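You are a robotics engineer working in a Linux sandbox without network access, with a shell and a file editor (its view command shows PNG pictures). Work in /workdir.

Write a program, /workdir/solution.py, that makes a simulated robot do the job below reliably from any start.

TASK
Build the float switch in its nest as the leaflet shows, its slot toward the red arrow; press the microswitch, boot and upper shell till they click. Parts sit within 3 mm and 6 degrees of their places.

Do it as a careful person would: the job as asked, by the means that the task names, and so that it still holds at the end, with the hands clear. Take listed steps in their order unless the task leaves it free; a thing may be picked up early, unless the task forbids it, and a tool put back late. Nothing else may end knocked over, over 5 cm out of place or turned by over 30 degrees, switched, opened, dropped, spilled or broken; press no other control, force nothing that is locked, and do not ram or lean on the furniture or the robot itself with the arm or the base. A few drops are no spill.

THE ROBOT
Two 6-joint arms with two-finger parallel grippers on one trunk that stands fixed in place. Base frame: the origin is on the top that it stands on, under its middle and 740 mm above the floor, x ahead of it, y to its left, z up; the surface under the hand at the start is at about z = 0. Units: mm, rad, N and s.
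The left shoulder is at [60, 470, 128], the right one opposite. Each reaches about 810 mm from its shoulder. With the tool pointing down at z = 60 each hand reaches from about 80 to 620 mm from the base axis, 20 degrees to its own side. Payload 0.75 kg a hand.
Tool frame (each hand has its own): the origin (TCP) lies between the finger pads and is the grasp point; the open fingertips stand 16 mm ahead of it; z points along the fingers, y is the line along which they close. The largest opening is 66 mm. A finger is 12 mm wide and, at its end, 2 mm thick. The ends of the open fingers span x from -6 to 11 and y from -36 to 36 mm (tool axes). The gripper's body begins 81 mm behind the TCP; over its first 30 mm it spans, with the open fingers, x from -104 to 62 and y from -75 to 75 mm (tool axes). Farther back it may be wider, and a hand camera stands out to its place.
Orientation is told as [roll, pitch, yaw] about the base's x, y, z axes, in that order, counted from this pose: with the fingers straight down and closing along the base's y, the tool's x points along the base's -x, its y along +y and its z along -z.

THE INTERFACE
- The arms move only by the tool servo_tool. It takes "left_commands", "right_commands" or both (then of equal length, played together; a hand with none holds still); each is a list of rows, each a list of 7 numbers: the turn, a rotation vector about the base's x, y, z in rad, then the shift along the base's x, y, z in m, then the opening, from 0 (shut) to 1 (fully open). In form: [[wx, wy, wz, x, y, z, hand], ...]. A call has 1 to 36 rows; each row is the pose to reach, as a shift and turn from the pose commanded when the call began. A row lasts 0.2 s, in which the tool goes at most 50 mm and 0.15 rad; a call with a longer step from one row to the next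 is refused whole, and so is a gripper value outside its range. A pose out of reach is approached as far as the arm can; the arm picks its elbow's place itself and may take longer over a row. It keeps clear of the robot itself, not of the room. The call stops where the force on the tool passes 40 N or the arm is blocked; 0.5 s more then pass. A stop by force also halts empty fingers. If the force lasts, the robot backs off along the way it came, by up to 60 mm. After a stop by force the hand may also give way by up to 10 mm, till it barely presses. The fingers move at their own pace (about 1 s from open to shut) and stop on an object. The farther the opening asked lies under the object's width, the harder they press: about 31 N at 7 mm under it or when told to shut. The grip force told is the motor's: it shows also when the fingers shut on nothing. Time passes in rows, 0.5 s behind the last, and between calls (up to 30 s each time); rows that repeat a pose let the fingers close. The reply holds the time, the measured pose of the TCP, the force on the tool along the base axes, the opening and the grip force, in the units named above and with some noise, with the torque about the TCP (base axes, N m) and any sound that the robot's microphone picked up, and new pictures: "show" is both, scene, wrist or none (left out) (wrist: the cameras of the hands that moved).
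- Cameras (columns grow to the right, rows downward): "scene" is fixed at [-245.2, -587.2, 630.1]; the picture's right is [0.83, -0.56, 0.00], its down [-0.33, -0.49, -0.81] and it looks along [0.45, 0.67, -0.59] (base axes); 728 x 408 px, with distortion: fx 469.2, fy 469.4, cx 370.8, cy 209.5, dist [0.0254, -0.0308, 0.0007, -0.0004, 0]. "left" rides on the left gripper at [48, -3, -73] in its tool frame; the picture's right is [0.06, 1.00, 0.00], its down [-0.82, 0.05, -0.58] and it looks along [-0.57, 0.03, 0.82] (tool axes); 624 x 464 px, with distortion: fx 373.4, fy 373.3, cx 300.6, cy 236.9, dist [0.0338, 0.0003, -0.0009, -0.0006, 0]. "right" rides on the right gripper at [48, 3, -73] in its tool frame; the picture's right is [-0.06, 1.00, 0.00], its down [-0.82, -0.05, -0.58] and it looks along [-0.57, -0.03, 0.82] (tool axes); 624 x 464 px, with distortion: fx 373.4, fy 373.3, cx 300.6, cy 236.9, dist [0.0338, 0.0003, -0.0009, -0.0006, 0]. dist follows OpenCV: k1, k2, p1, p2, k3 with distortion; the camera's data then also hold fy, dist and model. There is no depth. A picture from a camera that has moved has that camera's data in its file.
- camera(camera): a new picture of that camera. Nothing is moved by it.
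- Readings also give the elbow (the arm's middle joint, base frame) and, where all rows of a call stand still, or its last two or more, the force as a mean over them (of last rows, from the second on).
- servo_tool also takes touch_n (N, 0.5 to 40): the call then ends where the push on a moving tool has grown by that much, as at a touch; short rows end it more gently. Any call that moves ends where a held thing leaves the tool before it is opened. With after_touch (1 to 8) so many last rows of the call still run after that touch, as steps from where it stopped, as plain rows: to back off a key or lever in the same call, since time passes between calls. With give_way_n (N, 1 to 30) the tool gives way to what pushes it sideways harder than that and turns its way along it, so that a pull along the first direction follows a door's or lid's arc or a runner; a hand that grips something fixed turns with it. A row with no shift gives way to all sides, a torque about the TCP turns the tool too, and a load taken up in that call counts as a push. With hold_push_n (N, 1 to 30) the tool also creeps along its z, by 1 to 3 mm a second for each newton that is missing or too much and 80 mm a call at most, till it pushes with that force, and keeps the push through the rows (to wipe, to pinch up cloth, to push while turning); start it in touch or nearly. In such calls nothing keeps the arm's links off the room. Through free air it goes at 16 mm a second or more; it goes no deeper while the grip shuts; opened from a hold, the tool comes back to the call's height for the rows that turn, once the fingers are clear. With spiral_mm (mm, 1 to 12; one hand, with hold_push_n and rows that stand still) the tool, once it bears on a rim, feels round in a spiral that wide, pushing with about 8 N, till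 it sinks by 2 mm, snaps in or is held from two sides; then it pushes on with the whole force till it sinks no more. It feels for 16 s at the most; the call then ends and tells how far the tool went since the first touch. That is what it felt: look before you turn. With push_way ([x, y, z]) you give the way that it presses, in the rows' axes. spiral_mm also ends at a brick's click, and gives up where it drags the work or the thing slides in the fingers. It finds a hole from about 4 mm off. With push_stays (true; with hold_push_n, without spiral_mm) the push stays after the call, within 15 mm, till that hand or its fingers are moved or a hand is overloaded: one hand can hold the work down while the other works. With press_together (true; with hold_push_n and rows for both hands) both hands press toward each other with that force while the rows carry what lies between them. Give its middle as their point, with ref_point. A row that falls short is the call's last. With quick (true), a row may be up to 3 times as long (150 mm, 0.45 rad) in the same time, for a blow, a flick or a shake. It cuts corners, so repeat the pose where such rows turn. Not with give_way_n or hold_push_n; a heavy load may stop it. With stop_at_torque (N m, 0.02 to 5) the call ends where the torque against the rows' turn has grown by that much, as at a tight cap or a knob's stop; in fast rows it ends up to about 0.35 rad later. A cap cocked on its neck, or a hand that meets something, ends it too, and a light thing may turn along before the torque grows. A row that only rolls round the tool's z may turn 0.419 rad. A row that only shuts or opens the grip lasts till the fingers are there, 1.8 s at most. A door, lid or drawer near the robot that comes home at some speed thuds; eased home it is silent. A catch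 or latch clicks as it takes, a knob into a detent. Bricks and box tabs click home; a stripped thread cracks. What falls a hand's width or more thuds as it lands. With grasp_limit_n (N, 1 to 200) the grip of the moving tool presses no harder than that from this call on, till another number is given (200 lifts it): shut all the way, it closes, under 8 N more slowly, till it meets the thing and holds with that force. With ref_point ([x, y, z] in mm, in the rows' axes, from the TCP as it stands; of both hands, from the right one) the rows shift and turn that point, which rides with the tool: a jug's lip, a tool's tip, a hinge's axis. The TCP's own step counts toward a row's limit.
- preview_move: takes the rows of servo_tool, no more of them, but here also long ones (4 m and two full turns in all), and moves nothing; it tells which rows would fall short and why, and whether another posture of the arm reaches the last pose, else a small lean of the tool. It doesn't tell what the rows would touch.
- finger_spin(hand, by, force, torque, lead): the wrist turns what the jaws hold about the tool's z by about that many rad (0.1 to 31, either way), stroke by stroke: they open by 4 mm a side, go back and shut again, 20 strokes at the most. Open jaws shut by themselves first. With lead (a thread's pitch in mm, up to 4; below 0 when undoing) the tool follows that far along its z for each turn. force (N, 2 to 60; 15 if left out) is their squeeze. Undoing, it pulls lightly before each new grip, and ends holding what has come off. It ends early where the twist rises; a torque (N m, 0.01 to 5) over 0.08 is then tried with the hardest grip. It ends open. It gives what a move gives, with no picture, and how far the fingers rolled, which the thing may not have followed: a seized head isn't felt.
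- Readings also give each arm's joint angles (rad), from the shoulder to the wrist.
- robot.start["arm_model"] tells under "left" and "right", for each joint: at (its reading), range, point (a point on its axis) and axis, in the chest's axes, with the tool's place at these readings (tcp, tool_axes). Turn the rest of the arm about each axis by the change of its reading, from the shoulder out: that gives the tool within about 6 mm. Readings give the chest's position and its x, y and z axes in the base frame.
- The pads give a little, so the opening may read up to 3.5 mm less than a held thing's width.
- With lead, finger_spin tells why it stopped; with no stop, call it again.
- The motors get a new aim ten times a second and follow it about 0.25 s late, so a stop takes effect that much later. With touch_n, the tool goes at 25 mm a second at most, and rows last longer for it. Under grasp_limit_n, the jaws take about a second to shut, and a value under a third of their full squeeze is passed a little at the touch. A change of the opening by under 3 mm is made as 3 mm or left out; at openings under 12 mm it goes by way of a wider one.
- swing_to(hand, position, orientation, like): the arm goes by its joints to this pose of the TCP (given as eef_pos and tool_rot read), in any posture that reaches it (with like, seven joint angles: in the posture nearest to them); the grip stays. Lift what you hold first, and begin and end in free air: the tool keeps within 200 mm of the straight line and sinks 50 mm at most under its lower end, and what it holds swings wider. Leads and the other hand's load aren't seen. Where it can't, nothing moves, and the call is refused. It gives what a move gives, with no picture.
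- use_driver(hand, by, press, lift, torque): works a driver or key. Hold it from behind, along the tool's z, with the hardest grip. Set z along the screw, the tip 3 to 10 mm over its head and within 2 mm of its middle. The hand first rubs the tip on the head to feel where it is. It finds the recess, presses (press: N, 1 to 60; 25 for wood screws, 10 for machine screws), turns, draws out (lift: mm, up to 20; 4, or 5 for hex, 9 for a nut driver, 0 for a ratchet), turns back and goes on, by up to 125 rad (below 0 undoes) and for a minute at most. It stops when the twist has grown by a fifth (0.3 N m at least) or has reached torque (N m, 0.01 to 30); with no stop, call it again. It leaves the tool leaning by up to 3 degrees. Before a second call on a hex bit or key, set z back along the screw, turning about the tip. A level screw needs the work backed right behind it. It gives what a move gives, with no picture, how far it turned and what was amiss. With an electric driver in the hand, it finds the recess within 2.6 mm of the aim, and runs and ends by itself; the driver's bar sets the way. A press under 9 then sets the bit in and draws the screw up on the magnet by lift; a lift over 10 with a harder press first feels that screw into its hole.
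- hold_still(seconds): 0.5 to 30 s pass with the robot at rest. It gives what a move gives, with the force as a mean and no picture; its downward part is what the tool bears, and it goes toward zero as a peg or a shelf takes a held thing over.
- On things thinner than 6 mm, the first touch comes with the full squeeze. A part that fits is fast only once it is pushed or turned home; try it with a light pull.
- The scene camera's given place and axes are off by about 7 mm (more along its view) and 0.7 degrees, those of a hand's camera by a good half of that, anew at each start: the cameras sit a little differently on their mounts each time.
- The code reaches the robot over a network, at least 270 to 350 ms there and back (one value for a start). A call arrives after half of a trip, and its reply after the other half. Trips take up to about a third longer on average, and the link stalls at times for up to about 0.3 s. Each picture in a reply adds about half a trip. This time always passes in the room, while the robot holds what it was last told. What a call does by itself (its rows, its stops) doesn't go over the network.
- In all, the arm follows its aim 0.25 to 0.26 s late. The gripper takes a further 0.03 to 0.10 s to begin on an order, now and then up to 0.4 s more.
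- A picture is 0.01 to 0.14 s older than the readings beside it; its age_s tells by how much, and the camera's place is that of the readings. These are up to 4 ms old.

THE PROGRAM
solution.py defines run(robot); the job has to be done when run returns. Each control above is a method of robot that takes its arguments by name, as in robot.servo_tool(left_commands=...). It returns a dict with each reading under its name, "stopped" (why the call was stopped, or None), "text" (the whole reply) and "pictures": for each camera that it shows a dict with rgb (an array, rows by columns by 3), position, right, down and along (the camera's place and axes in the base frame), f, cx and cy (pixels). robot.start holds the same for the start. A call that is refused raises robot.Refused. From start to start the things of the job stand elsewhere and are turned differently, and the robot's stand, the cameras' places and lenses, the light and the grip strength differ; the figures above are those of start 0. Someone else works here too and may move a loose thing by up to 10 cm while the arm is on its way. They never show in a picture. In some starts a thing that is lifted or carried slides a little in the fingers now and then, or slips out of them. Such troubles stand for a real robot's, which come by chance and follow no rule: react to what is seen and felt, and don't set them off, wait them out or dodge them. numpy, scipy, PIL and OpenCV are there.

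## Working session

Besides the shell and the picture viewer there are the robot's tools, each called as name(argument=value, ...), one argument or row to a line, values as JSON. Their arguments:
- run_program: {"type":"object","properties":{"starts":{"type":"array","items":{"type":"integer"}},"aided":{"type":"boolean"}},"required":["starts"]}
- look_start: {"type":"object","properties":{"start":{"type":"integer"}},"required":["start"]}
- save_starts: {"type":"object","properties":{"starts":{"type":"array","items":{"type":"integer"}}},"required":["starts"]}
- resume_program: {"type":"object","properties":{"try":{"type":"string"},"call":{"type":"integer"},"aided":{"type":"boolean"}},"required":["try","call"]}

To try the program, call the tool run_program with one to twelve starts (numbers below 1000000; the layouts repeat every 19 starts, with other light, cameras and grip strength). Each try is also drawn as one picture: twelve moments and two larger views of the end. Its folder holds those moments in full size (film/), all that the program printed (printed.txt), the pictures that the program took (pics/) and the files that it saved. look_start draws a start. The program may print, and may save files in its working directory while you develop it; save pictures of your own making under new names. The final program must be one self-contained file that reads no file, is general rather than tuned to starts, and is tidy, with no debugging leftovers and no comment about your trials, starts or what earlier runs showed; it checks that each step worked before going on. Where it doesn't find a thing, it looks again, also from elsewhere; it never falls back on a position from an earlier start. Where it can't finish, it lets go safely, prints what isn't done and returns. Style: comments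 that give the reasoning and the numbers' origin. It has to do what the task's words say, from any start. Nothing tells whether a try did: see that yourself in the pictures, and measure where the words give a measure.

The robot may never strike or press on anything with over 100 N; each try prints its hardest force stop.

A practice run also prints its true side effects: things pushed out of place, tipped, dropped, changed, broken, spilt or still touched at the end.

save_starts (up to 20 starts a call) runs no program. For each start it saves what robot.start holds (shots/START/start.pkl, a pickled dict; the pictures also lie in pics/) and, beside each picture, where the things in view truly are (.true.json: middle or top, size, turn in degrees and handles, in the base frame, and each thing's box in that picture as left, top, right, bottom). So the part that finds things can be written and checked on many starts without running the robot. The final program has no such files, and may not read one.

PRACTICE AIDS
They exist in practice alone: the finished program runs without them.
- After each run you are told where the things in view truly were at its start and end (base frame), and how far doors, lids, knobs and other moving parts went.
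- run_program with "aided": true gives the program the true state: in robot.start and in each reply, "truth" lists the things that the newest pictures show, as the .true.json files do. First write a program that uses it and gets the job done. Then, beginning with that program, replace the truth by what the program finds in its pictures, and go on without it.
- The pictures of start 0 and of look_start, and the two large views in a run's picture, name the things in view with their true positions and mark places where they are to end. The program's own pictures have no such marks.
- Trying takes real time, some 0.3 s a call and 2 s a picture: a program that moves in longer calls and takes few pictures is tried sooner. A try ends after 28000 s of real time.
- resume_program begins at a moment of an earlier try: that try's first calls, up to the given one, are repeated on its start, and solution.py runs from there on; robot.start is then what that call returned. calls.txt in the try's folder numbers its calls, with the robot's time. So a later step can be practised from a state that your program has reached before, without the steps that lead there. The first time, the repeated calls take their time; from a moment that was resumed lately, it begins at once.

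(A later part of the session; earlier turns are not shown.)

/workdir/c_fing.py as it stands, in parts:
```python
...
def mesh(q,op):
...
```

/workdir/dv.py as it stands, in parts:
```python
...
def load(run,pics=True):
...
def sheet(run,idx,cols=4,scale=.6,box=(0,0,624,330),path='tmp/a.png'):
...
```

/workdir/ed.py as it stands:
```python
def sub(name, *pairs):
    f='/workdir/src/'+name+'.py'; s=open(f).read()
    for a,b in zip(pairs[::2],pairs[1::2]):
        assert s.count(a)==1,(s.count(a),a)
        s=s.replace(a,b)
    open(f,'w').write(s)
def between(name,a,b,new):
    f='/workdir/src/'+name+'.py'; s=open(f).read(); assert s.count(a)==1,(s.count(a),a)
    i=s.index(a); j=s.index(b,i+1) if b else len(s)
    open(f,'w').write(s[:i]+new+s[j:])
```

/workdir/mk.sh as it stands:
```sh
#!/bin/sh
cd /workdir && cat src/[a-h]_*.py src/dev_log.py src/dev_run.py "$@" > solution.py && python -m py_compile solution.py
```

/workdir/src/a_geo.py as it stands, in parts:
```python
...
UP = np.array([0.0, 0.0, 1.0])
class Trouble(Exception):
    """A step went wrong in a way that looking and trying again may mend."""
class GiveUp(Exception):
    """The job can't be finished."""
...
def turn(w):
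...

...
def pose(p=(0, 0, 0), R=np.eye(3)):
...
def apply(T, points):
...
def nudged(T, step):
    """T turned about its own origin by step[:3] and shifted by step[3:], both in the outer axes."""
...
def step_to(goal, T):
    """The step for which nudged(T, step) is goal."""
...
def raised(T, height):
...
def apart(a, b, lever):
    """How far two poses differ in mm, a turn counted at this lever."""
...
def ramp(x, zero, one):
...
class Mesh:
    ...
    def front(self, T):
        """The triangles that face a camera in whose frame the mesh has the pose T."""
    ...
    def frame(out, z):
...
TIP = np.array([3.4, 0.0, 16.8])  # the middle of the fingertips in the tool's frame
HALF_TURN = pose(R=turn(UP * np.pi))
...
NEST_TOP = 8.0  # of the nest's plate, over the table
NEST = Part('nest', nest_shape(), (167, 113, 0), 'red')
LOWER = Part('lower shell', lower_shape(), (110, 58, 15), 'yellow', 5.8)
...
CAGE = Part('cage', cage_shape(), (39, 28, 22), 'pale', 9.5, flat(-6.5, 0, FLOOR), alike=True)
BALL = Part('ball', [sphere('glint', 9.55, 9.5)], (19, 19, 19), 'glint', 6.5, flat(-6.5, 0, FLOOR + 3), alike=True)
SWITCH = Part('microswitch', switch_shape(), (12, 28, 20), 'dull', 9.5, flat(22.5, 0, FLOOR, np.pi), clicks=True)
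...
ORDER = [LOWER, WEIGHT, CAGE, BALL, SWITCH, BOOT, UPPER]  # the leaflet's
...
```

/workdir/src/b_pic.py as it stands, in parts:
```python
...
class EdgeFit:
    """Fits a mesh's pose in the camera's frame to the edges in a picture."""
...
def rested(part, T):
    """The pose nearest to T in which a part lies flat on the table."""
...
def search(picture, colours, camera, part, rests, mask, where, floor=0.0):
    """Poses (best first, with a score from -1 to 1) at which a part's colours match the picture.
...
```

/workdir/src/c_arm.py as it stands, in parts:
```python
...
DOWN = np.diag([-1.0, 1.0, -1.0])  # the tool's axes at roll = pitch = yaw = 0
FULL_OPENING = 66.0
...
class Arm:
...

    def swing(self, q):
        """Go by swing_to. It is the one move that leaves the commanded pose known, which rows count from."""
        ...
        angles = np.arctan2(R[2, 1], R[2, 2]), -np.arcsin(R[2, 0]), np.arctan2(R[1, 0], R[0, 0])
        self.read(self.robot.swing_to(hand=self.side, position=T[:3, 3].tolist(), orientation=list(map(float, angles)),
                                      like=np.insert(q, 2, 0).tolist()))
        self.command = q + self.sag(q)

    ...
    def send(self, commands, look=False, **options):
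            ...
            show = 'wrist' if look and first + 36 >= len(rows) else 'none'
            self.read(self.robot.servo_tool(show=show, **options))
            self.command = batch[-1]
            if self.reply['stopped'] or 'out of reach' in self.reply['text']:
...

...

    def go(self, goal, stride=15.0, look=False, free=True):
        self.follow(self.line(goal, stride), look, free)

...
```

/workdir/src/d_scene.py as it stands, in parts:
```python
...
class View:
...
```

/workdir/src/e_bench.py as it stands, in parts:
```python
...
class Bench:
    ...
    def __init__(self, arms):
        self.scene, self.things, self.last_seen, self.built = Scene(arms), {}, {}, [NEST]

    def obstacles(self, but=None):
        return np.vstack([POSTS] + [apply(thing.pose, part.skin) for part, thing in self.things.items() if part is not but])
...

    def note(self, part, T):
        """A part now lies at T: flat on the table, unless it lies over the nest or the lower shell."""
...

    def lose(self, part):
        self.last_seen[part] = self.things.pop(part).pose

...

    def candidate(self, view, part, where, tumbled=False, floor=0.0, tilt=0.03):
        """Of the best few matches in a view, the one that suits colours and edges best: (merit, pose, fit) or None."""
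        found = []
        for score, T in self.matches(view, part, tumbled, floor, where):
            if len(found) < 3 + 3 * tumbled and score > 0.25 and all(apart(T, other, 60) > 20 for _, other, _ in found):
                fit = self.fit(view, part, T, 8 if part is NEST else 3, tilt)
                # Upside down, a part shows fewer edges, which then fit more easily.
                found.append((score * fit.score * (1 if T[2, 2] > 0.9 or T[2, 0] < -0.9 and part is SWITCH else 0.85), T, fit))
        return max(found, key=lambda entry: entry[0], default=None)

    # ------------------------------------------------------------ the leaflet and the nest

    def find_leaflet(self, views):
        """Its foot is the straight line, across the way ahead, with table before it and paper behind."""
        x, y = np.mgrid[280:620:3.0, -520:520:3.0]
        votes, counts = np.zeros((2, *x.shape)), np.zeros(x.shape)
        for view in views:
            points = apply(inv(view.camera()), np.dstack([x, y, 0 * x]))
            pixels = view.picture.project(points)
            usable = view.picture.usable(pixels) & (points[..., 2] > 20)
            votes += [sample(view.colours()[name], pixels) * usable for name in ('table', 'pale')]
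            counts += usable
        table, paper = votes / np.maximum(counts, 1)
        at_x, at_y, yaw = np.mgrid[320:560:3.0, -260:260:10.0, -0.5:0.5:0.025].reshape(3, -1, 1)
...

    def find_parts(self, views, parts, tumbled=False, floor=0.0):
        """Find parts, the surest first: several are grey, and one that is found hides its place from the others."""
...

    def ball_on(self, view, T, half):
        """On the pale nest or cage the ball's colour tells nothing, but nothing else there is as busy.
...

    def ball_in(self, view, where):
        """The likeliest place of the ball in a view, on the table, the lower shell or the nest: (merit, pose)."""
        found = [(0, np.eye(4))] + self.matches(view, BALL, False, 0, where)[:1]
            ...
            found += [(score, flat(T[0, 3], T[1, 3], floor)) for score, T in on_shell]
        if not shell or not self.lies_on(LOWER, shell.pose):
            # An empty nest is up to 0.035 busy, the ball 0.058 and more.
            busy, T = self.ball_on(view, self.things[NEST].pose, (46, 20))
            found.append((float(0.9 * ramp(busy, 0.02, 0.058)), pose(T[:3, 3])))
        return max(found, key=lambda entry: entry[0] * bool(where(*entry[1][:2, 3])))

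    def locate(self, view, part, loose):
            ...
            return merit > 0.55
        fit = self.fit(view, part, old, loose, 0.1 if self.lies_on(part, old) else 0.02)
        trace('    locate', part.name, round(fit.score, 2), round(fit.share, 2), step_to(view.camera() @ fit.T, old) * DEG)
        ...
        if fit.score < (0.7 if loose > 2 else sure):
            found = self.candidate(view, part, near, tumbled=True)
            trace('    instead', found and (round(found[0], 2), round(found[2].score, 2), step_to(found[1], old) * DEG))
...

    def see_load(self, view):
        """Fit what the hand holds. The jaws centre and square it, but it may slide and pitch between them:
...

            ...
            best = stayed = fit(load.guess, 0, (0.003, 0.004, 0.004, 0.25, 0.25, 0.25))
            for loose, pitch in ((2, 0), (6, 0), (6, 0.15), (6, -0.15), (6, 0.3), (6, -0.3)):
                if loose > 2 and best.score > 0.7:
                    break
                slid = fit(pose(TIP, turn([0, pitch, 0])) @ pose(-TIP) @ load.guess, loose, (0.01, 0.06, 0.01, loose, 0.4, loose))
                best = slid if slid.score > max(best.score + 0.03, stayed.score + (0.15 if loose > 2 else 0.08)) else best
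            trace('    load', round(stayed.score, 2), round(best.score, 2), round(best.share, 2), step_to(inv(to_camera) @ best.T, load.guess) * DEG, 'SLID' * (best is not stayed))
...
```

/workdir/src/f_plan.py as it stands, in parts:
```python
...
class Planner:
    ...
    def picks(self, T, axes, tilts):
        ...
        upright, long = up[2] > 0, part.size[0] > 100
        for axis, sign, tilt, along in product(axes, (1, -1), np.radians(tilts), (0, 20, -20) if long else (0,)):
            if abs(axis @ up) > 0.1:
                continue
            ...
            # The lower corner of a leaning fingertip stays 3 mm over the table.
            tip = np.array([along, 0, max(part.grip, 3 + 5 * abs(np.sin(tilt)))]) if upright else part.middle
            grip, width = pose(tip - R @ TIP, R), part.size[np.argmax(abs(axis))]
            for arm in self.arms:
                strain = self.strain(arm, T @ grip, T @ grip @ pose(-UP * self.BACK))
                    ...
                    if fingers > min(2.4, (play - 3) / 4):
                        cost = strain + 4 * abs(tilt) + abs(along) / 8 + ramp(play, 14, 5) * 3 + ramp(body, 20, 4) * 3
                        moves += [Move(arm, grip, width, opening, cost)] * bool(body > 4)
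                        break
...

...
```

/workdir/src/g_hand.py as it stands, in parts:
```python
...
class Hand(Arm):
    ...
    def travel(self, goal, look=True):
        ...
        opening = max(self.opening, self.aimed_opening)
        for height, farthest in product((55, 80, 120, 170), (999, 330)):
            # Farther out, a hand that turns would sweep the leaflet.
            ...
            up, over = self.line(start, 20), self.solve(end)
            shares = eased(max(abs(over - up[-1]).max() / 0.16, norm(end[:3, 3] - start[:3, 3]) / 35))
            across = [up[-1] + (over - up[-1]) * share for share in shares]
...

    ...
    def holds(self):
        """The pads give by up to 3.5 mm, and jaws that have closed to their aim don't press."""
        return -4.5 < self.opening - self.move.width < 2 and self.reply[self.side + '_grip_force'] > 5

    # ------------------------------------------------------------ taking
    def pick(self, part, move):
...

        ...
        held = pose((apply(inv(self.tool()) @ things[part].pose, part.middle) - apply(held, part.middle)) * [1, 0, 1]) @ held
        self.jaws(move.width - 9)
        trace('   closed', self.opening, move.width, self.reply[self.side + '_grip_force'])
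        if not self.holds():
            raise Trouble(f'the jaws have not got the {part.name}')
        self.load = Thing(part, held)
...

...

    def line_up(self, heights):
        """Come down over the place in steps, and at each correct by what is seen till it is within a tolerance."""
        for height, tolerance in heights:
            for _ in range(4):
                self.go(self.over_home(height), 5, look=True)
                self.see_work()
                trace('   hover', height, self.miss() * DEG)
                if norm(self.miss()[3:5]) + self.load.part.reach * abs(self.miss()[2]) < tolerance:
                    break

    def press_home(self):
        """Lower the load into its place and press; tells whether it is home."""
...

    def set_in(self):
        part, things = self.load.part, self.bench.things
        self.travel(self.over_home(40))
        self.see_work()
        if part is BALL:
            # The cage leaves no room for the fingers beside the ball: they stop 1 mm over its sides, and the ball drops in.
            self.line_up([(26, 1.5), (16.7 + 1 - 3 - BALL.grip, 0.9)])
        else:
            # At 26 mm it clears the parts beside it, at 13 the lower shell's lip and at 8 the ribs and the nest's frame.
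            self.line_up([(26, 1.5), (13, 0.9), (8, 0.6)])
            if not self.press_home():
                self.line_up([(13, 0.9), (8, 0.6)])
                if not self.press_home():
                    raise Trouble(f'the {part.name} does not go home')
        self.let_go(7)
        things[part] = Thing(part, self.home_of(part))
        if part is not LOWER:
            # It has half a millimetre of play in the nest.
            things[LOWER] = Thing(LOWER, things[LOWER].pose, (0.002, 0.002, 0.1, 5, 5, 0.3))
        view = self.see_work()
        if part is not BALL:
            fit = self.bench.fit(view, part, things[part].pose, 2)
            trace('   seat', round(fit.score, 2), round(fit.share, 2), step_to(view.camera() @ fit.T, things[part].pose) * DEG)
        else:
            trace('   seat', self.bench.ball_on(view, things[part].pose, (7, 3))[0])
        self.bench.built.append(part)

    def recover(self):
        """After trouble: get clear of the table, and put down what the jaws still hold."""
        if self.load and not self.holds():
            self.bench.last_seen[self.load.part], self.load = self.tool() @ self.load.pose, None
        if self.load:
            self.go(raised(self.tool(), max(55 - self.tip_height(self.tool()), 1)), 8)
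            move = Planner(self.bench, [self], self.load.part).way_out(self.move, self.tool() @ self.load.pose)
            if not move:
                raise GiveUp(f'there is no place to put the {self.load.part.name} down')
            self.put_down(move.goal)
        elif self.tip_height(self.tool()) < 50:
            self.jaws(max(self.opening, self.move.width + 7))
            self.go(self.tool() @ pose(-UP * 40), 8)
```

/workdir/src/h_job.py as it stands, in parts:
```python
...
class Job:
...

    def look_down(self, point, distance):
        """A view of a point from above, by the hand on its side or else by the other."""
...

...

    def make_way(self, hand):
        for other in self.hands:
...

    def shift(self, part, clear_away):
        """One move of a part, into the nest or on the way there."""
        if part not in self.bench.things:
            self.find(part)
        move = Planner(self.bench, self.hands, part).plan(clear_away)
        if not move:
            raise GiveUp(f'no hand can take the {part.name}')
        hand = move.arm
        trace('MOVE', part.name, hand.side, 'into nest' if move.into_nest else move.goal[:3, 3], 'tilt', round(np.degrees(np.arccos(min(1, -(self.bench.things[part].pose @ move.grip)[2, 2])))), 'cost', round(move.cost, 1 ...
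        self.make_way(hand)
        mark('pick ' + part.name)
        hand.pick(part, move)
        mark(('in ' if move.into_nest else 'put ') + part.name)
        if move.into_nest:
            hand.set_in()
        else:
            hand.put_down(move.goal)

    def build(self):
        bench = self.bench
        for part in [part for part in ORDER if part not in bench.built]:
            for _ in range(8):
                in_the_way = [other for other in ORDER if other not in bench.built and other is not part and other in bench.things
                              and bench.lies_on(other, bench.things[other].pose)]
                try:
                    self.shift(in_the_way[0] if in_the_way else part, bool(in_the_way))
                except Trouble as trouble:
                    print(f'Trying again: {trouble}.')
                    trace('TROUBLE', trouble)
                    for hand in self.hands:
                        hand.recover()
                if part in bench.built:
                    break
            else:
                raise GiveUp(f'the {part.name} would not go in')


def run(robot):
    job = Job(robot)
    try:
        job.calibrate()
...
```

View /workdir/tmp/a.png

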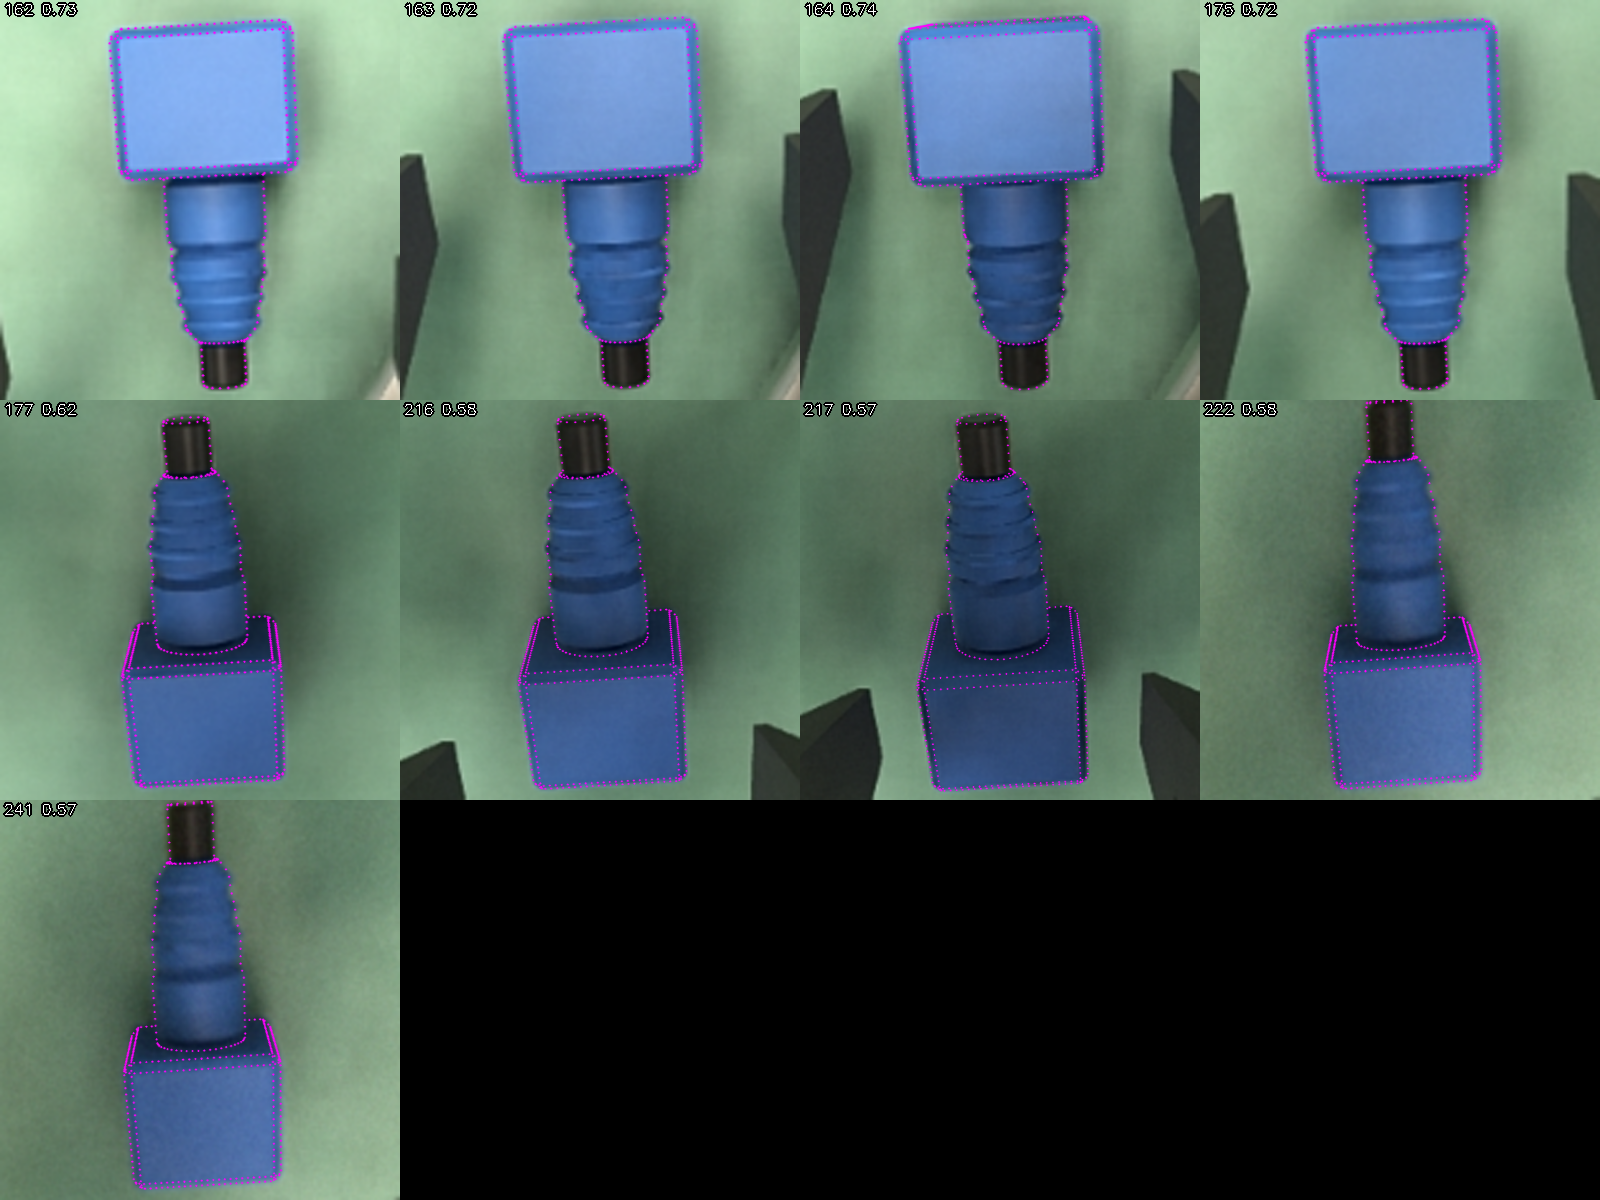

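```bash
cd /workdir && python - <<'E'
from dv import *
L=load('011_start5',False)
print(str(L[45]['o']['truth'])[:700])
for e in L[43:62]:
    o=e['o']
    print(e['i'], len(e['kw'].get('left_commands',[])), round(o['clock'],1), o['left_eef_pos'], o['left_opening'], o['left_grip_force'], o.get('heard'), [(p.name[:4],list(a.values())[1],list(a.values())[3]) for p,a in truth(o).items() if p in (LOWER,CAGE)] if o['pictures'] else '')
sheet('011_start5',[45,46,48,49,50,51,52,53,54,55,56,57,58,59,60,61,62],cols=4,scale=.5,box=(0,0,624,400))
E
```

```text
[{'name': 'lower float shell', 'centre': [295.0, 279.0, 35.0], 'size': [110.0, 58.0, 15.0], 'yaw': -170.0, 'tilt': 0, 'foot_top_z': [27.0, 42.0]}, {'name': 'ballast weight', 'centre': [374.0, 136.0, 12.0], 'size': [18.0, 36.0, 24.0], 'yaw': -28.0, 'tilt': 0, 'foot_top_z': [0.0, 24.0]}, {'name': 'ball cage', 'centre': [214.0, 91.0, 11.0], 'size': [39.0, 28.0, 22.0], 'yaw': -31.0, 'tilt': 0, 'foot_top_z': [0.0, 22.0]}, {'name': 'steel ball', 'centre': [386.0, 7.0, 10.0], 'size': [19.0, 19.0, 19.0], 'yaw': -131.0, 'tilt': 0, 'foot_top_z': [0.0, 19.0]}, {'name': 'microswitch', 'centre': [338.0, -135.0, 6.0], 'size': [12.0, 28.0, 20.0], 'yaw': 36.0, 'tilt': 90, 'foot_top_z': [0.0, 12.0]}, {'name'
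43 5 178.1 [290.6, 275.1, 22.1] 66.1 0.0 None 
44 2 179.7 [290.4, 275.6, 22.1] 56.8 32.8 None 
45 10 182.6 [290.3, 275.5, 49.3] 56.8 32.6 None [('lowe', [295.0, 279.0, 35.0], -170.0), ('cage', [214.0, 91.0, 11.0], -31.0)]
46 25 189.0 [288.2, -35.4, 68.0] 50.7 9.8 None [('lowe', [290.0, -27.0, 46.0], -90.0), ('cage', [214.0, 91.0, 11.0], -31.0)]
47 25 195.0 [252.6, 356.6, 282.6] 50.7 10.3 None 
48 0 199.9 [252.6, 356.7, 282.3] 50.7 10.2 None [('lowe', [248.0, 357.0, 261.0], -1.0), ('cage', [214.0, 91.0, 11.0], -31.0)]
49 0 205.0 [252.6, 356.7, 282.2] 50.7 10.0 None 
50 9 207.7 [277.8, 254.9, 284.1] 50.7 9.7 None [('lowe', [277.0, 257.0, 262.0], 0.0), ('cage', [214.0, 91.0, 11.0], -31.0)]
51 6 210.0 [237.9, 256.2, 281.2] 50.7 9.8 None [('lowe', [233.0, 258.0, 260.0], 0.0), ('cage', [214.0, 91.0, 11.0], -31.0)]
52 6 212.2 [195.8, 256.9, 287.0] 50.7 10.1 None [('lowe', [187.0, 259.0, 268.0], -1.0), ('cage', [214.0, 91.0, 11.0], -31.0)]
53 6 214.5 [156.1, 256.8, 302.7] 50.7 10.1 None [('lowe', [144.0, 259.0, 287.0], 0.0), ('cage', [214.0, 91.0, 11.0], -31.0)]
54 12 217.9 [153.4, 85.9, 302.7] 50.7 9.7 None [('lowe', [142.0, 89.0, 286.0], 0.0), ('cage', [214.0, 91.0, 11.0], -31.0)]
55 7 220.4 [192.9, 85.5, 287.6] 50.7 10.0 None [('lowe', [185.0, 88.0, 269.0], 0.0), ('cage', [214.0, 91.0, 11.0], -31.0)]
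56 7 222.8 [234.4, 84.9, 281.1] 50.7 10.1 None [('lowe', [230.0, 88.0, 260.0], -1.0), ('cage', [214.0, 91.0, 11.0], -31.0)]
57 6 225.3 [275.8, 84.7, 282.0] 50.7 10.3 None [('lowe', [276.0, 87.0, 260.0], -1.0), ('cage', [214.0, 91.0, 11.0], -31.0)]
58 17 228.6 [295.1, 238.9, 301.2] 47.6 0.0 None 
59 10 231.5 [250.7, 358.4, 285.6] 47.6 0.0 None 
60 0 236.4 [250.8, 358.5, 285.7] 47.6 0.0 None [('lowe', [251.0, 76.0, 16.0], -18.0), ('cage', [175.0, 49.0, 11.0], -47.0)]
61 0 241.8 [250.8, 358.5, 285.8] 47.6 0.1 None 
```

View /workdir/tmp/a.png

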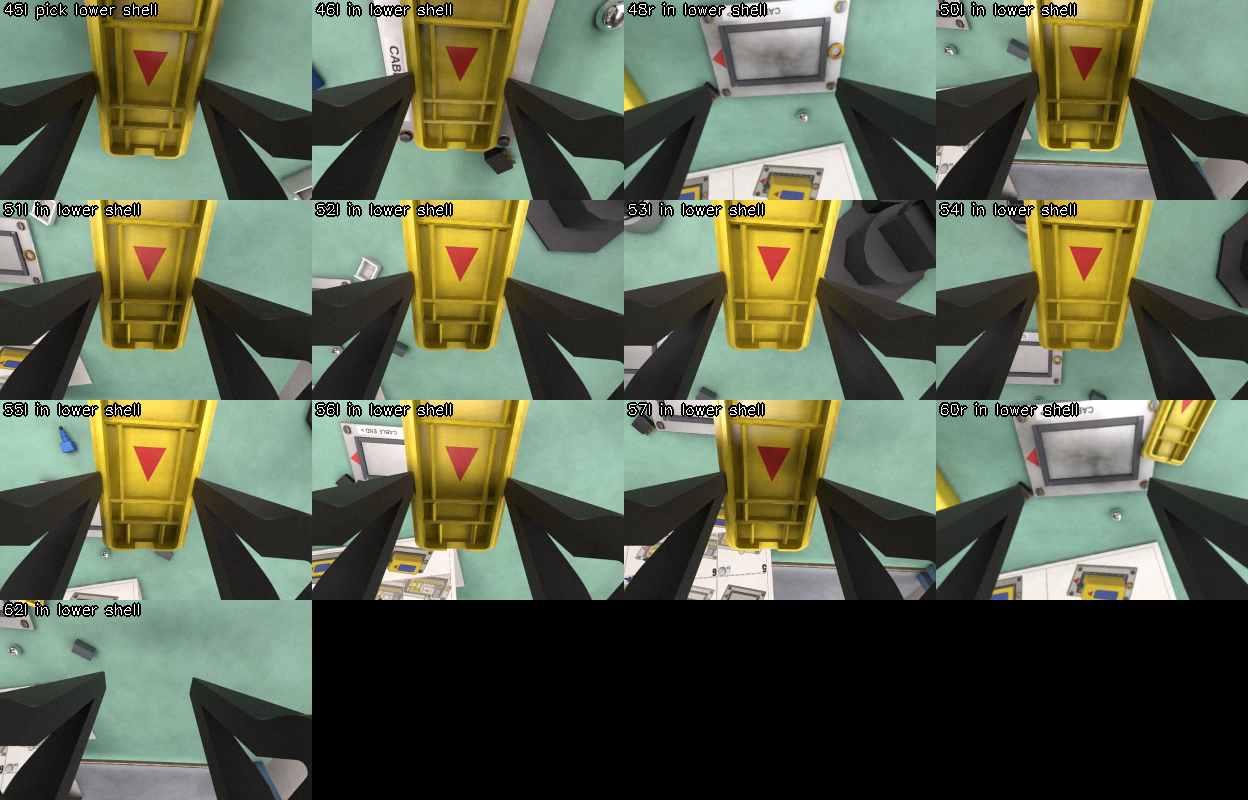

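```bash
cd /workdir && python - <<'E'
from ed import *
# ---- bench
between('e_bench',"    def note(self, part, T):","    def lose(self, part):",'''    def askew(self, part, T):
        """Whether a part at T may lie on or lean against something."""
        return bool(self.lies_on(part, T) or apart(T, rested(part, T), 40) > 5 and self.neighbours(part, T, 4))

    def note(self, part, T):
        """A part now lies at T: flat on the table, unless something else may bear it."""
        tilt, height = (0.1, 5) if self.askew(part, T) else (0.002, 0.1)
        self.things[part] = Thing(part, T if height > 1 else rested(part, T), (tilt, tilt, 1, 50, 50, height))

    def at_home(self, part):
        """Whether a part is in its place in the nest: 2.5 mm and 5 degrees leave room for the camera's error."""
        home, T = self.things[NEST if part is LOWER else LOWER].pose @ part.place, self.things[part].pose
        if part is BALL:
            return bool((abs(apply(inv(home), T[:3, 3])[:2]) < (11, 5)).all())
        steps = [step_to(T @ spin, home) for spin in (np.eye(4), HALF_TURN)[:1 + part.alike]]
        return any(norm(step[:3]) < 0.085 and norm(step[3:] * [1, 1, 0.8]) < 2.5 for step in steps)

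''')
between('e_bench',"    def candidate(self, view, part","    # ------------------------------------------------------------ the leaflet",'''    def candidate(self, view, part, where, tumbled=False, floor=0.0, tilt=0.03):
        """Of the best few matches in a view, the one that suits colours and edges best: (merit, pose, fit) or None."""
        found = []
        leans = [(0, 0)] + [(0.25, 0), (-0.25, 0), (0, 0.25), (0, -0.25)] * (tilt > 0.1)
        for score, T in self.matches(view, part, tumbled, floor, where):
            if len(found) < 3 + 3 * tumbled and score > 0.25 and all(apart(T, other, 60) > 20 for _, other, _ in found):
                starts = [T @ nudged(pose(part.middle), np.r_[T[:2, :3].T @ lean, 0, 0, 0]) @ pose(-part.middle) for lean in leans]
                fit = max((self.fit(view, part, start, 8 if part is NEST else 3, tilt) for start in starts), key=lambda fit: fit.score)
                # Upside down, a part shows fewer edges, which then fit more easily.
                found.append((score * fit.score * (1 if T[2, 2] > 0.9 or T[2, 0] < -0.9 and part is SWITCH else 0.85), T, fit))
        return max(found, key=lambda entry: entry[0], default=None)

    def fallen(self, view, part, where):
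        """Like candidate, for a part that may lie any way up: on the table, or aslant on other things."""
        flat_down = self.candidate(view, part, where, True)
        if flat_down and flat_down[0] > 0.45 and flat_down[2].score > 0.7:
            return flat_down
        aslant = self.candidate(view, part, where, True, NEST_TOP, 0.15)
        if aslant and self.askew(part, view.camera() @ aslant[2].T):
            return max(filter(None, [flat_down, (0.9 * aslant[0], view.camera() @ aslant[2].T, aslant[2])]), key=lambda entry: entry[0])
        return flat_down

''')
between('e_bench',"    def find_parts(self","    def ball_on(",'''    def find_parts(self, views, parts, fallen=False):
        """Find parts, the surest first: several are grey, and one that is found hides its place from the others."""
        missing = [part for part in parts if part not in self.things and part is not BALL]
        seek = self.fallen if fallen else self.candidate
        found = [(seek(view, part, self.on_table), part, view) for view in views for part in missing]
        found = sorted(((*entry, part, view) for entry, part, view in found if entry), key=lambda entry: -entry[0])
        for merit, T, fit, part, view in found:
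            taken = self.neighbours(part, T, -2) and apart(T, rested(part, T), 40) < 5
            if part not in self.things and merit > 0.36 and fit.score > self.SURE and not taken:
                trace('  found', part.name, round(merit, 2), round(fit.score, 2), T[:3, 3], T[2, :3], [round(m, 2) for m, t, _, p, _ in found if p is part and apart(t, T, 30) > 25][:1], [(p.name, round(m, 2)) for m, t, _, p, _ in found if p is not part and apart(t, T, 0) < 20][:1])
                self.note(part, T)
                self.scene.add(view, self.things[part], fit)
                self.scene.solve()
                for _, other_T, other_fit, other, other_view in found:
                    if other is part and other_view is not view and other_fit.score > 0.66 and apart(other_T, T, 40) < 25:
                        self.scene.add(other_view, self.things[part], other_fit)
                self.scene.solve()
        if 0 < sum(part not in self.things for part in missing) < len(missing):
            self.find_parts(views, parts, fallen)
        elif BALL in parts and BALL not in self.things:
            merit, T = max((self.ball_in(view, self.on_table) for view in views), key=lambda entry: entry[0])
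            trace('  found ball', round(merit, 2), T[:3, 3])
            if merit > 0.62:
                self.things[BALL] = Thing(BALL, T)

''')
sub('e_bench',"""        if not shell or not self.lies_on(LOWER, shell.pose):
            # An empty nest is up to 0.035 busy, the ball 0.058 and more.
            busy, T = self.ball_on(view, self.things[NEST].pose, (46, 20))
            found.append((float(0.9 * ramp(busy, 0.02, 0.058)), pose(T[:3, 3])))
""","""        if CAGE in self.built or not shell or not self.lies_on(LOWER, shell.pose):
            # An empty nest or cage is up to 0.035 busy, the ball 0.054 and more.
            around = (shell.pose @ BALL.place, (7, 2)) if CAGE in self.built else (self.things[NEST].pose, (46, 20))
            busy, T = self.ball_on(view, *around)
            trace('    busy', round(busy, 3))
            found.append((float(0.9 * ramp(busy, 0.02, 0.058)), pose(T[:3, 3])))
""",
"on the table, the lower shell or the nest: (merit","on the table, the lower shell, the cage or the nest: (merit",
"0.1 if self.lies_on(part, old) else 0.02)","0.1 if self.askew(part, old) else 0.02)",
"found = self.candidate(view, part, near, tumbled=True)","found = self.fallen(view, part, near)",
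"    def see_load(self, view):",'''    def in_view(self, view, part):
        """Whether a view ought to show most of a part."""
        to_camera = inv(view.camera())
        screens = [other.mesh.front(to_camera @ self.things[other].pose) for other in self.neighbours(part, self.things[part].pose, 30)]
        return EdgeFit(view.picture, part.mesh, to_camera @ self.things[part].pose, screens).share > 0.7

    def see_load(self, view):''',
"""            for loose, pitch in ((2, 0), (6, 0), (6, 0.15), (6, -0.15), (6, 0.3), (6, -0.3)):
                if loose > 2 and best.score > 0.7:
                    break
                slid = fit(pose(TIP, turn([0, pitch, 0])) @ pose(-TIP) @ load.guess, loose, (0.01, 0.06, 0.01, loose, 0.4, loose))
""","""            for loose, down, pitch in [(2, 0, 0)] + [(5, down, pitch) for pitch in (0, 0.15, -0.15, 0.3, -0.3) for down in (2, 7, 12)]:
                if loose > 2 and best.score > 0.7:
                    break
                slid = fit(pose(TIP + UP * down, turn([0, pitch, 0])) @ pose(-TIP) @ load.guess, loose, (0.01, 0.06, 0.01, loose, 0.4, loose))
""",
"self.last_seen, self.built = Scene(arms), {}, {}, [NEST]\n","self.last_seen, self.built = Scene(arms), {}, {}, [NEST]\n        self.failures = []  # the moves that went wrong\n")
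# ---- planner
sub('f_plan',"""        for axis, sign, tilt, along in product(axes, (1, -1), np.radians(tilts), (0, 20, -20) if long else (0,)):
""","""        # Among other things, a part may have to be taken by its top.
        rises = (0, 4, 8) if self.bench.askew(part, T) and part not in (LOWER, BALL) else (0,)
        for axis, sign, tilt, along, rise in product(axes, (1, -1), np.radians(tilts), (0, 20, -20) if long else (0,), rises):
""",
"if upright else part.middle\n","if upright else part.middle\n            tip = tip + up * min(rise, abs(up) @ part.size / 2 - 4 - up @ (tip - part.middle))\n",
"cost = strain + 4 * abs(tilt) + abs(along) / 8 + ramp(play, 14, 5) * 3 + ramp(body, 20, 4) * 3\n",
"cost = strain + 4 * abs(tilt) + abs(along) / 8 + rise + ramp(play, 14, 5) * 3 + ramp(body, 20, 4) * 3\n                        cost += 2 * sum(old.arm is arm and apart(old.grip, grip, 40) < 5 for old in self.bench.failures)\n")
# ---- hand
sub('g_hand',"norm(end[:3, 3] - start[:3, 3]) / 35))","norm(end[:3, 3] - start[:3, 3]) / stride))",
"        for height, farthest in product((55,","        stride = 35 if not self.load else 12 if self.load.part is BALL else 25  # a ball that slips out rolls on\n        for height, farthest in product((50,",
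"        self.jaws(move.width - 9)\n","        # So far under its width, the jaws keep their full squeeze if it slides down to where it is narrower.\n        self.jaws(move.width - 16)\n",
"        if not self.holds():\n            raise Trouble(f'the jaws have not got","        if not (self.holds() and -4.5 < self.opening - move.width < 2):  # the pads give by up to 3.5 mm\n            raise Trouble(f'the jaws have not got",
'''        """The pads give by up to 3.5 mm, and jaws that have closed to their aim don't press."""
        return -4.5 < self.opening - self.move.width < 2 and self.reply[self.side + '_grip_force'] > 5
''','''        """Whether the jaws press on something other than each other."""
        return self.opening > self.aimed_opening + 3 and self.reply[self.side + '_grip_force'] > 5
''')
between('g_hand',"    def line_up(self, heights):","    def press_home(self):",'''    def line_up(self, heights):
        """Come down over the place in steps, and at each correct by what is seen till it is within a tolerance."""
        for height, tolerance in heights:
            for _ in range(4):
                (self.go if norm(self.miss()[3:5]) < 10 else self.travel)(self.over_home(height), look=True)
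                self.see_work()
                trace('   hover', height, self.miss() * DEG)
                if norm(self.miss()[3:5]) + self.load.part.reach * abs(self.miss()[2]) < tolerance:
                    break

''')
sub('c_arm',"def go(self, goal, stride=15.0,","def go(self, goal, stride=5.0,")
between('g_hand',"    def set_in(self):",None,'''    def set_in(self):
        part, things = self.load.part, self.bench.things
        if part is BALL:
            # The cage leaves no room for the fingers beside the ball: they stop 1 mm over its sides, and the ball drops in.
            self.line_up([(30, 2), (16.7 + 1 - 3 - BALL.grip, 0.9)])
        else:
            # At 32 mm it clears the parts beside it, at 13 the lower shell's lip and at 8 the ribs and the nest's frame.
            self.line_up([(32, 2), (13, 1), (8, 0.7)])
            if not self.press_home():
                self.line_up([(13, 1), (8, 0.6)])
                if not self.press_home():
                    raise Trouble(f'the {part.name} does not go home')
        self.let_go(7)
        things[part] = Thing(part, self.home_of(part))
        if part is not LOWER:
            # It has half a millimetre of play in the nest.
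            things[LOWER] = Thing(LOWER, things[LOWER].pose, (0.002, 0.002, 0.1, 5, 5, 0.3))
        view = self.see_work()
        # A part that has clicked is fast.
        if not (part.clicks or self.bench.locate(view, part, 2) and self.bench.at_home(part)):
            raise Trouble(f'the {part.name} is not to be seen in its place')
        self.bench.count_as_built(part)

    def recover(self):
        """After trouble: get clear of the table, and put down what the jaws still hold."""
        if self.load and not self.holds():
            part, T = self.load.part, self.tool() @ self.load.pose
            over_home = self.move.into_nest and norm(self.miss()[3:5]) < 10
            self.bench.last_seen[part], self.load = self.home_of(part) if over_home else rested(part, T), None
        if self.load:
            self.go(raised(self.tool(), max(50 - self.tip_height(self.tool()), 1)), 8)
            move = Planner(self.bench, [self], self.load.part).way_out(self.move, self.tool() @ self.load.pose)
            if not move:
                raise GiveUp(f'there is no place to put the {self.load.part.name} down')
            self.move = move
            self.put_down(move.goal)
        elif self.tip_height(self.tool()) < 45:
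            self.jaws(max(self.opening, self.move.width + 7))
            self.go(self.tool() @ pose(-UP * 40), 8)
''')
sub('e_bench',"    def lose(self, part):",'''    def count_as_built(self, part):
        """Its pocket holds a part within half a millimetre, which is closer than one view tells."""
        home = self.things[NEST if part is LOWER else LOWER].pose @ part.place
        self.things[part] = Thing(part, self.things[part].pose if part is BALL else home, (0.002, 0.002, 0.1, 5, 5, 0.3))
        self.built.append(part)

    def lose(self, part):''')
# ---- job
between('h_job',"    def look_down(self","    def make_way(",'''    def look_down(self, T, distance, yaw):
        """A view of a place from above, by the hand on its side or else by the other; None if neither gets there."""
        for hand in sorted(self.hands, key=lambda hand: -hand.sign * T[1, 3]):
            self.make_way(hand)
            hand.aimed_opening = FULL_OPENING
            view = hand.view_from(T[:3, 3] * [1, 1, 0], distance, [tool_turn(-hand.sign * yaw, np.radians([-hand.sign * roll, pitch]))
                                                                  for roll in (0, 15, 30) for pitch in (0, 15, 30, -15)])
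            if view:
                return view
        return None

    def take_stock(self, part):
        """Look at a part where it was last, from more sides till it is found, and at what a mishap may have moved beside it."""
        bench = self.bench
        for distance, yaw in ((180, 0), (290, 0), (180, 1.3)):
            if part not in bench.things:
                bench.note(part, bench.last_seen[part])
            view = self.look_down(bench.things[part].pose, distance, yaw)
            if view and bench.in_view(view, NEST):
                bench.sight(view, NEST, 6, 0.7)
            if view and bench.locate(view, part, 9):
                view.arm.take_in(view)
                break
            bench.lose(part)
        for other in ORDER if view else ():
            fast = other in bench.built and (other.clicks or other is LOWER)
            if other is not part and not fast and other in bench.things and bench.in_view(view, other):
                if not bench.locate(view, other, 3):
                    bench.lose(other)
                if other in bench.built:
                    bench.built.remove(other)
                    if other in bench.things and bench.at_home(other):
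                        bench.count_as_built(other)

    def find(self, part):
        """Look for a part: round where it was last, then over the whole table."""
        bench = self.bench
        if part in bench.last_seen:
            self.take_stock(part)
        if part not in bench.things:
            bench.find_parts(self.survey(), ORDER, fallen=True)
        if part not in bench.things:
            raise Trouble(f'the {part.name} is not to be seen')

''')
between('h_job',"    def shift(self, part, clear_away):",None,'''    def shift(self, part, clear_away):
        """One move of a part, into the nest or on the way there."""
        move = Planner(self.bench, self.hands, part).plan(clear_away)
        if not move:
            raise Trouble(f'no hand can take the {part.name}')
        hand = move.arm
        trace('MOVE', part.name, hand.side, 'into nest' if move.into_nest else move.goal[:3, 3], 'tilt', round(np.degrees(np.arccos(min(1, -(self.bench.things[part].pose @ move.grip)[2, 2])))), 'cost', round(move.cost, 1), 'at', self.bench.things[part].pose[:3, 3])
        self.make_way(hand)
        self.bench.failures.append(move)
        mark('pick ' + part.name)
        hand.pick(part, move)
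        mark(('in ' if move.into_nest else 'put ') + part.name)
        if move.into_nest:
            hand.set_in()
        else:
            hand.put_down(move.goal)
        self.bench.failures.pop()

    def left_to_do(self):
        return [part for part in ORDER if part not in self.bench.built]

    def build(self):
        """Take the parts in the leaflet's order, first clearing away any later one that lies in the nest or the lower shell."""
        bench, tries, troubled = self.bench, dict.fromkeys(ORDER, 0), None
        while self.left_to_do():
            due, *later = self.left_to_do()
            in_the_way = [other for other in later if other in bench.things and bench.lies_on(other, bench.things[other].pose)]
            part = troubled or (in_the_way + [due])[0]
            tries[part] += 1
            if tries[part] > 14:
                raise GiveUp(f'the {part.name} would not go in')
            try:
                if troubled or part not in bench.things:
                    mark('find ' + part.name)
                    for hand in self.hands:
                        hand.recover()
                    if part in bench.things:
                        bench.lose(part)
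                    self.find(part)
                    troubled = None
                    # It may have dropped straight into its place.
                    if part is due and not part.clicks and bench.at_home(part):
                        bench.count_as_built(part)
                else:
                    self.shift(part, part is not due)
            except Trouble as trouble:
                print(f'Trying again: {trouble}.')
                trace('TROUBLE', trouble)
                troubled = part

    def wind_up(self):
        """Put down what a hand still holds and take both hands away."""
        for hand in self.hands:
            try:
                hand.recover()
                hand.park()
            except (Trouble, GiveUp) as trouble:
                print(f'Not tidied up: {trouble}.')


def run(robot):
    job = Job(robot)
    try:
        job.calibrate()
        job.build()
        print('The float switch is built.')
    except (Trouble, GiveUp) as reason:
        print(f"Not done, as {reason}. Still to go in: {', '.join(part.name for part in job.left_to_do())}.")
    job.wind_up()
''')
sub('c_arm',"""            self.read(self.robot.servo_tool(show=show, **options))
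""","""            self.call('servo_tool', show=show, **options)
""","""        self.read(self.robot.swing_to(hand=self.side, position=T[:3, 3].tolist(), orientation=list(map(float, angles)),
                                      like=np.insert(q, 2, 0).tolist()))
""","""        self.call('swing_to', hand=self.side, position=T[:3, 3].tolist(), orientation=list(map(float, angles)),
                  like=np.insert(q, 2, 0).tolist())
""","    def swing(self, q):",'''    def call(self, control, **arguments):
        try:
            self.read(getattr(self.robot, control)(**arguments))
        except self.robot.Refused as refusal:
            raise Trouble(f'the robot refused a move ({refusal})') from refusal

    def swing(self, q):''')
E
./mk.sh; cat > rep.py <<'E'
# python rep.py 012 : summary of a run's traces
import sys,glob,re
for d in sorted(glob.glob(f'/workdir/runs/{sys.argv[1]}_*'),key=lambda d:int(d.split('start')[1])):
    try: t=open(d+'/trace.txt').read().split('\n')
    except Exception: print(d,'no trace'); continue
    print('==',d.split('/')[-1])
    for l in t:
        if re.search(sys.argv[2] if len(sys.argv)>2 else 'TROUBLE|SLID|circled|END|Error|instead',l): print(l[:150])
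E
cat > ev.py <<'E'
# perturbation events from an aided run: jumps of loose things, slides in the hand
from dv import *
for d in sorted(glob.glob(f'/workdir/runs/{sys.argv[1]}_*'),key=lambda d:int(d.split('start')[1])):
    L=load(d.split('/')[-1],False); last={}; rel={}; out=[]
    for e in L:
        o=e['o']
        if not o: continue
        if o.get('stopped'): out.append(f"{e['i']} t{o['clock']:.0f} [{e['tag']}] STOP {o['stopped'][:70]}")
        if o.get('heard') and o['heard']!='snap': out.append(f"{e['i']} [{e['tag']}] heard {o['heard']}")
        if not o['pictures']: continue
        for p,a in truth(o).items():
            c=np.array(a['centre']); side=next((s for s in ('left','right') if o[s+'_grip_force']>5 and norm(c-o[s+'_eef_pos'])<45),None)
            if side:
                r,pi,y=o[side+'_tool_rot']; T=pose(o[side+'_eef_pos'],turn([0,0,y])@turn([0,pi,0])@turn([r,0,0])@DOWN); q=apply(inv(T),c)
                if p in rel and abs(q-rel[p])[2]>3.5: out.append(f"{e['i']} t{o['clock']:.0f} [{e['tag']}] slide {p.name} {q-rel[p]} tilt {a['tilt']} open {o[side+'_opening']}")
                rel[p]=q; last.pop(p,None)
            else:
                if p in last and norm(c-last[p])>(4 if p is not BALL else 8): out.append(f"{e['i']} t{o['clock']:.0f} [{e['tag']}] moved {p.name} {last[p]} -> {c} tilt {a['tilt']}")
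                last[p]=c; rel.pop(p,None)
    print('==',d.split('/')[-1]); print('\n'.join(out))
E
python ev.py 011; python ev.py 010
```

```text
== 011_start0
90 t300 [in cage] slide lower shell [-0.4 -1.2 -5.1] tilt 0 open 26.9
104 t339 [in ball] slide cage [  1.    0.9 -16.9] tilt 0 open 17.4
114 t381 [put microswitch] slide microswitch [ 2.3 -4.4 -5.5] tilt 89 open 26.9
143 t466 [in microswitch] slide cage [ 0.3  0.4 -5.7] tilt 0 open 26.9
143 t466 [in microswitch] slide ball [ 0.3  0.4 -5.7] tilt 4 open 26.9
174 t551 [in boot] slide microswitch [-1.6  0.7 -4.9] tilt 0 open 18.9
193 t597 [in upper shell] slide cage [-0.4  0.6 -5.4] tilt 0 open 57.3
193 t597 [in upper shell] slide ball [-0.4  0.6 -5.4] tilt 5 open 57.3
== 011_start2
59 t222 [pick weight] moved weight [331. 133.  12.] -> [413. 157.  12.] tilt 0
92 t322 [in cage] slide lower shell [ 0.4  0.2 -8.8] tilt 0 open 26.9
107 t368 [in ball] slide cage [ -0.4   0.  -16.5] tilt 0 open 17.6
146 t492 [in microswitch] slide cage [-0.1  0.2 -8.4] tilt 0 open 26.9
146 t492 [in microswitch] slide ball [-0.   0.2 -8.4] tilt 6 open 26.9
163 t538 [in boot] slide microswitch [-1.2 -0.7 -4.5] tilt 0 open 19.1
180 t584 [in upper shell] slide weight [ 1.1 -0.4 -6.5] tilt 0 open 57.3
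180 t584 [in upper shell] slide cage [ 1.1 -0.4 -6.4] tilt 0 open 57.3
180 t584 [in upper shell] slide ball [ 1.1 -0.4 -6.3] tilt 28 open 57.3
== 011_start5
46 t189 [in lower shell] slide lower shell [3.5 4.4 7.6] tilt 2 open 50.7
58 t229 [in lower shell] STOP stopped in row 8 (left hand): the held thing left the tool; the comman
60 t236 [in lower shell] moved cage [214.  91.  11.] -> [175.  49.  11.] tilt 0
== 011_start9
99 t322 [in cage] slide lower shell [-0.9  0.8 -4.8] tilt 0 open 26.7
99 t322 [in cage] slide weight [-0.8  0.8 -4.4] tilt 0 open 26.7
116 t367 [in ball] slide cage [  1.5  -1.2 -19.3] tilt 1 open 17.4
143 t446 [in microswitch] slide lower shell [-0.3  0.1 -5.2] tilt 0 open 26.9
143 t446 [in microswitch] slide cage [-0.3  0.1 -5.2] tilt 0 open 26.9
143 t446 [in microswitch] slide ball [-0.3  0.1 -5.2] tilt 2 open 26.9
173 t532 [in boot] slide microswitch [-0.2  0.3 -4.3] tilt 0 open 18.9
196 t591 [in upper shell] slide lower shell [-0.8  0.1 -4.6] tilt 0 open 57.3
196 t591 [in upper shell] slide cage [-0.8  0.1 -4.6] tilt 0 open 57.3
196 t591 [in upper shell] slide ball [-0.8  0.1 -4.6] tilt 3 open 57.3
196 t591 [in upper shell] slide microswitch [-0.8  0.  -4.6] tilt 0 open 57.3
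== 010_start0
94 t309 [in cage] slide lower shell [-0.4 -0.5 -6.8] tilt 0 open 26.9
109 t351 [in ball] slide cage [  0.4  -0.2 -11.9] tilt 0 open 17.4
110 t353 [in ball] slide lower shell [-0.6 -0.1 -6.4] tilt 0 open 17.4
110 t353 [in ball] slide cage [-0.6 -0.2 -6.4] tilt 0 open 17.4
120 t394 [put microswitch] slide microswitch [ 1.5 -4.6 -5.5] tilt 90 open 26.9
150 t481 [in microswitch] slide cage [-0.3 -0.  -6.4] tilt 0 open 26.9
150 t481 [in microswitch] slide ball [-0.3 -0.  -6.4] tilt 1 open 26.9
== 010_start2
88 t313 [in cage] slide lower shell [ 0.6  0.3 -8.4] tilt 0 open 26.9
106 t364 [in ball] slide cage [ -0.6   0.7 -11.9] tilt 0 open 17.6
107 t366 [in ball] slide lower shell [-0.5  0.9 -4.7] tilt 0 open 17.6
107 t366 [in ball] slide weight [-0.4  0.9 -4.7] tilt 0 open 17.6
107 t366 [in ball] slide cage [-0.4  0.9 -4.7] tilt 0 open 17.6
== 010_start5
45 t184 [pick lower shell] STOP stopped in row 7 (left hand): the held thing left the tool; the comman
== 010_start9
95 t324 [in cage] slide lower shell [ 0.9 -0.3 -5.5] tilt 0 open 26.7
95 t324 [in cage] slide weight [ 0.8 -0.2 -6. ] tilt 0 open 26.7
109 t363 [in ball] slide cage [  1.8  -1.2 -13.3] tilt 0 open 17.4
113 t371 [in ball] slide lower shell [-0.3  0.9 -5. ] tilt 0 open 17.4
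113 t371 [in ball] slide weight [-0.3  0.8 -5. ] tilt 0 open 17.4
113 t371 [in ball] slide cage [-0.3  0.9 -5. ] tilt 0 open 17.4
== 010_start15
152 t552 [in cage] slide lower shell [ 0.2  0.1 -5.9] tilt 0 open 27.0
152 t552 [in cage] slide weight [ 0.2  0.  -5.9] tilt 0 open 27.0
168 t597 [in ball] slide cage [  1.3   0.5 -12.7] tilt 0 open 17.3
169 t599 [in ball] slide lower shell [ 0.4  0.4 -6.1] tilt 0 open 17.3
169 t599 [in ball] slide weight [ 0.4  0.5 -6.1] tilt 0 open 17.3
169 t599 [in ball] slide cage [ 0.4  0.4 -6.1] tilt 0 open 17.3
== 010_start16
101 t325 [in cage] slide lower shell [-0.1  0.7 -4.1] tilt 0 open 26.9
101 t325 [in cage] slide weight [-0.2  0.6 -4.2] tilt 0 open 26.9
117 t367 [in ball] slide cage [  0.1  -1.3 -12.8] tilt 0 open 17.2
```

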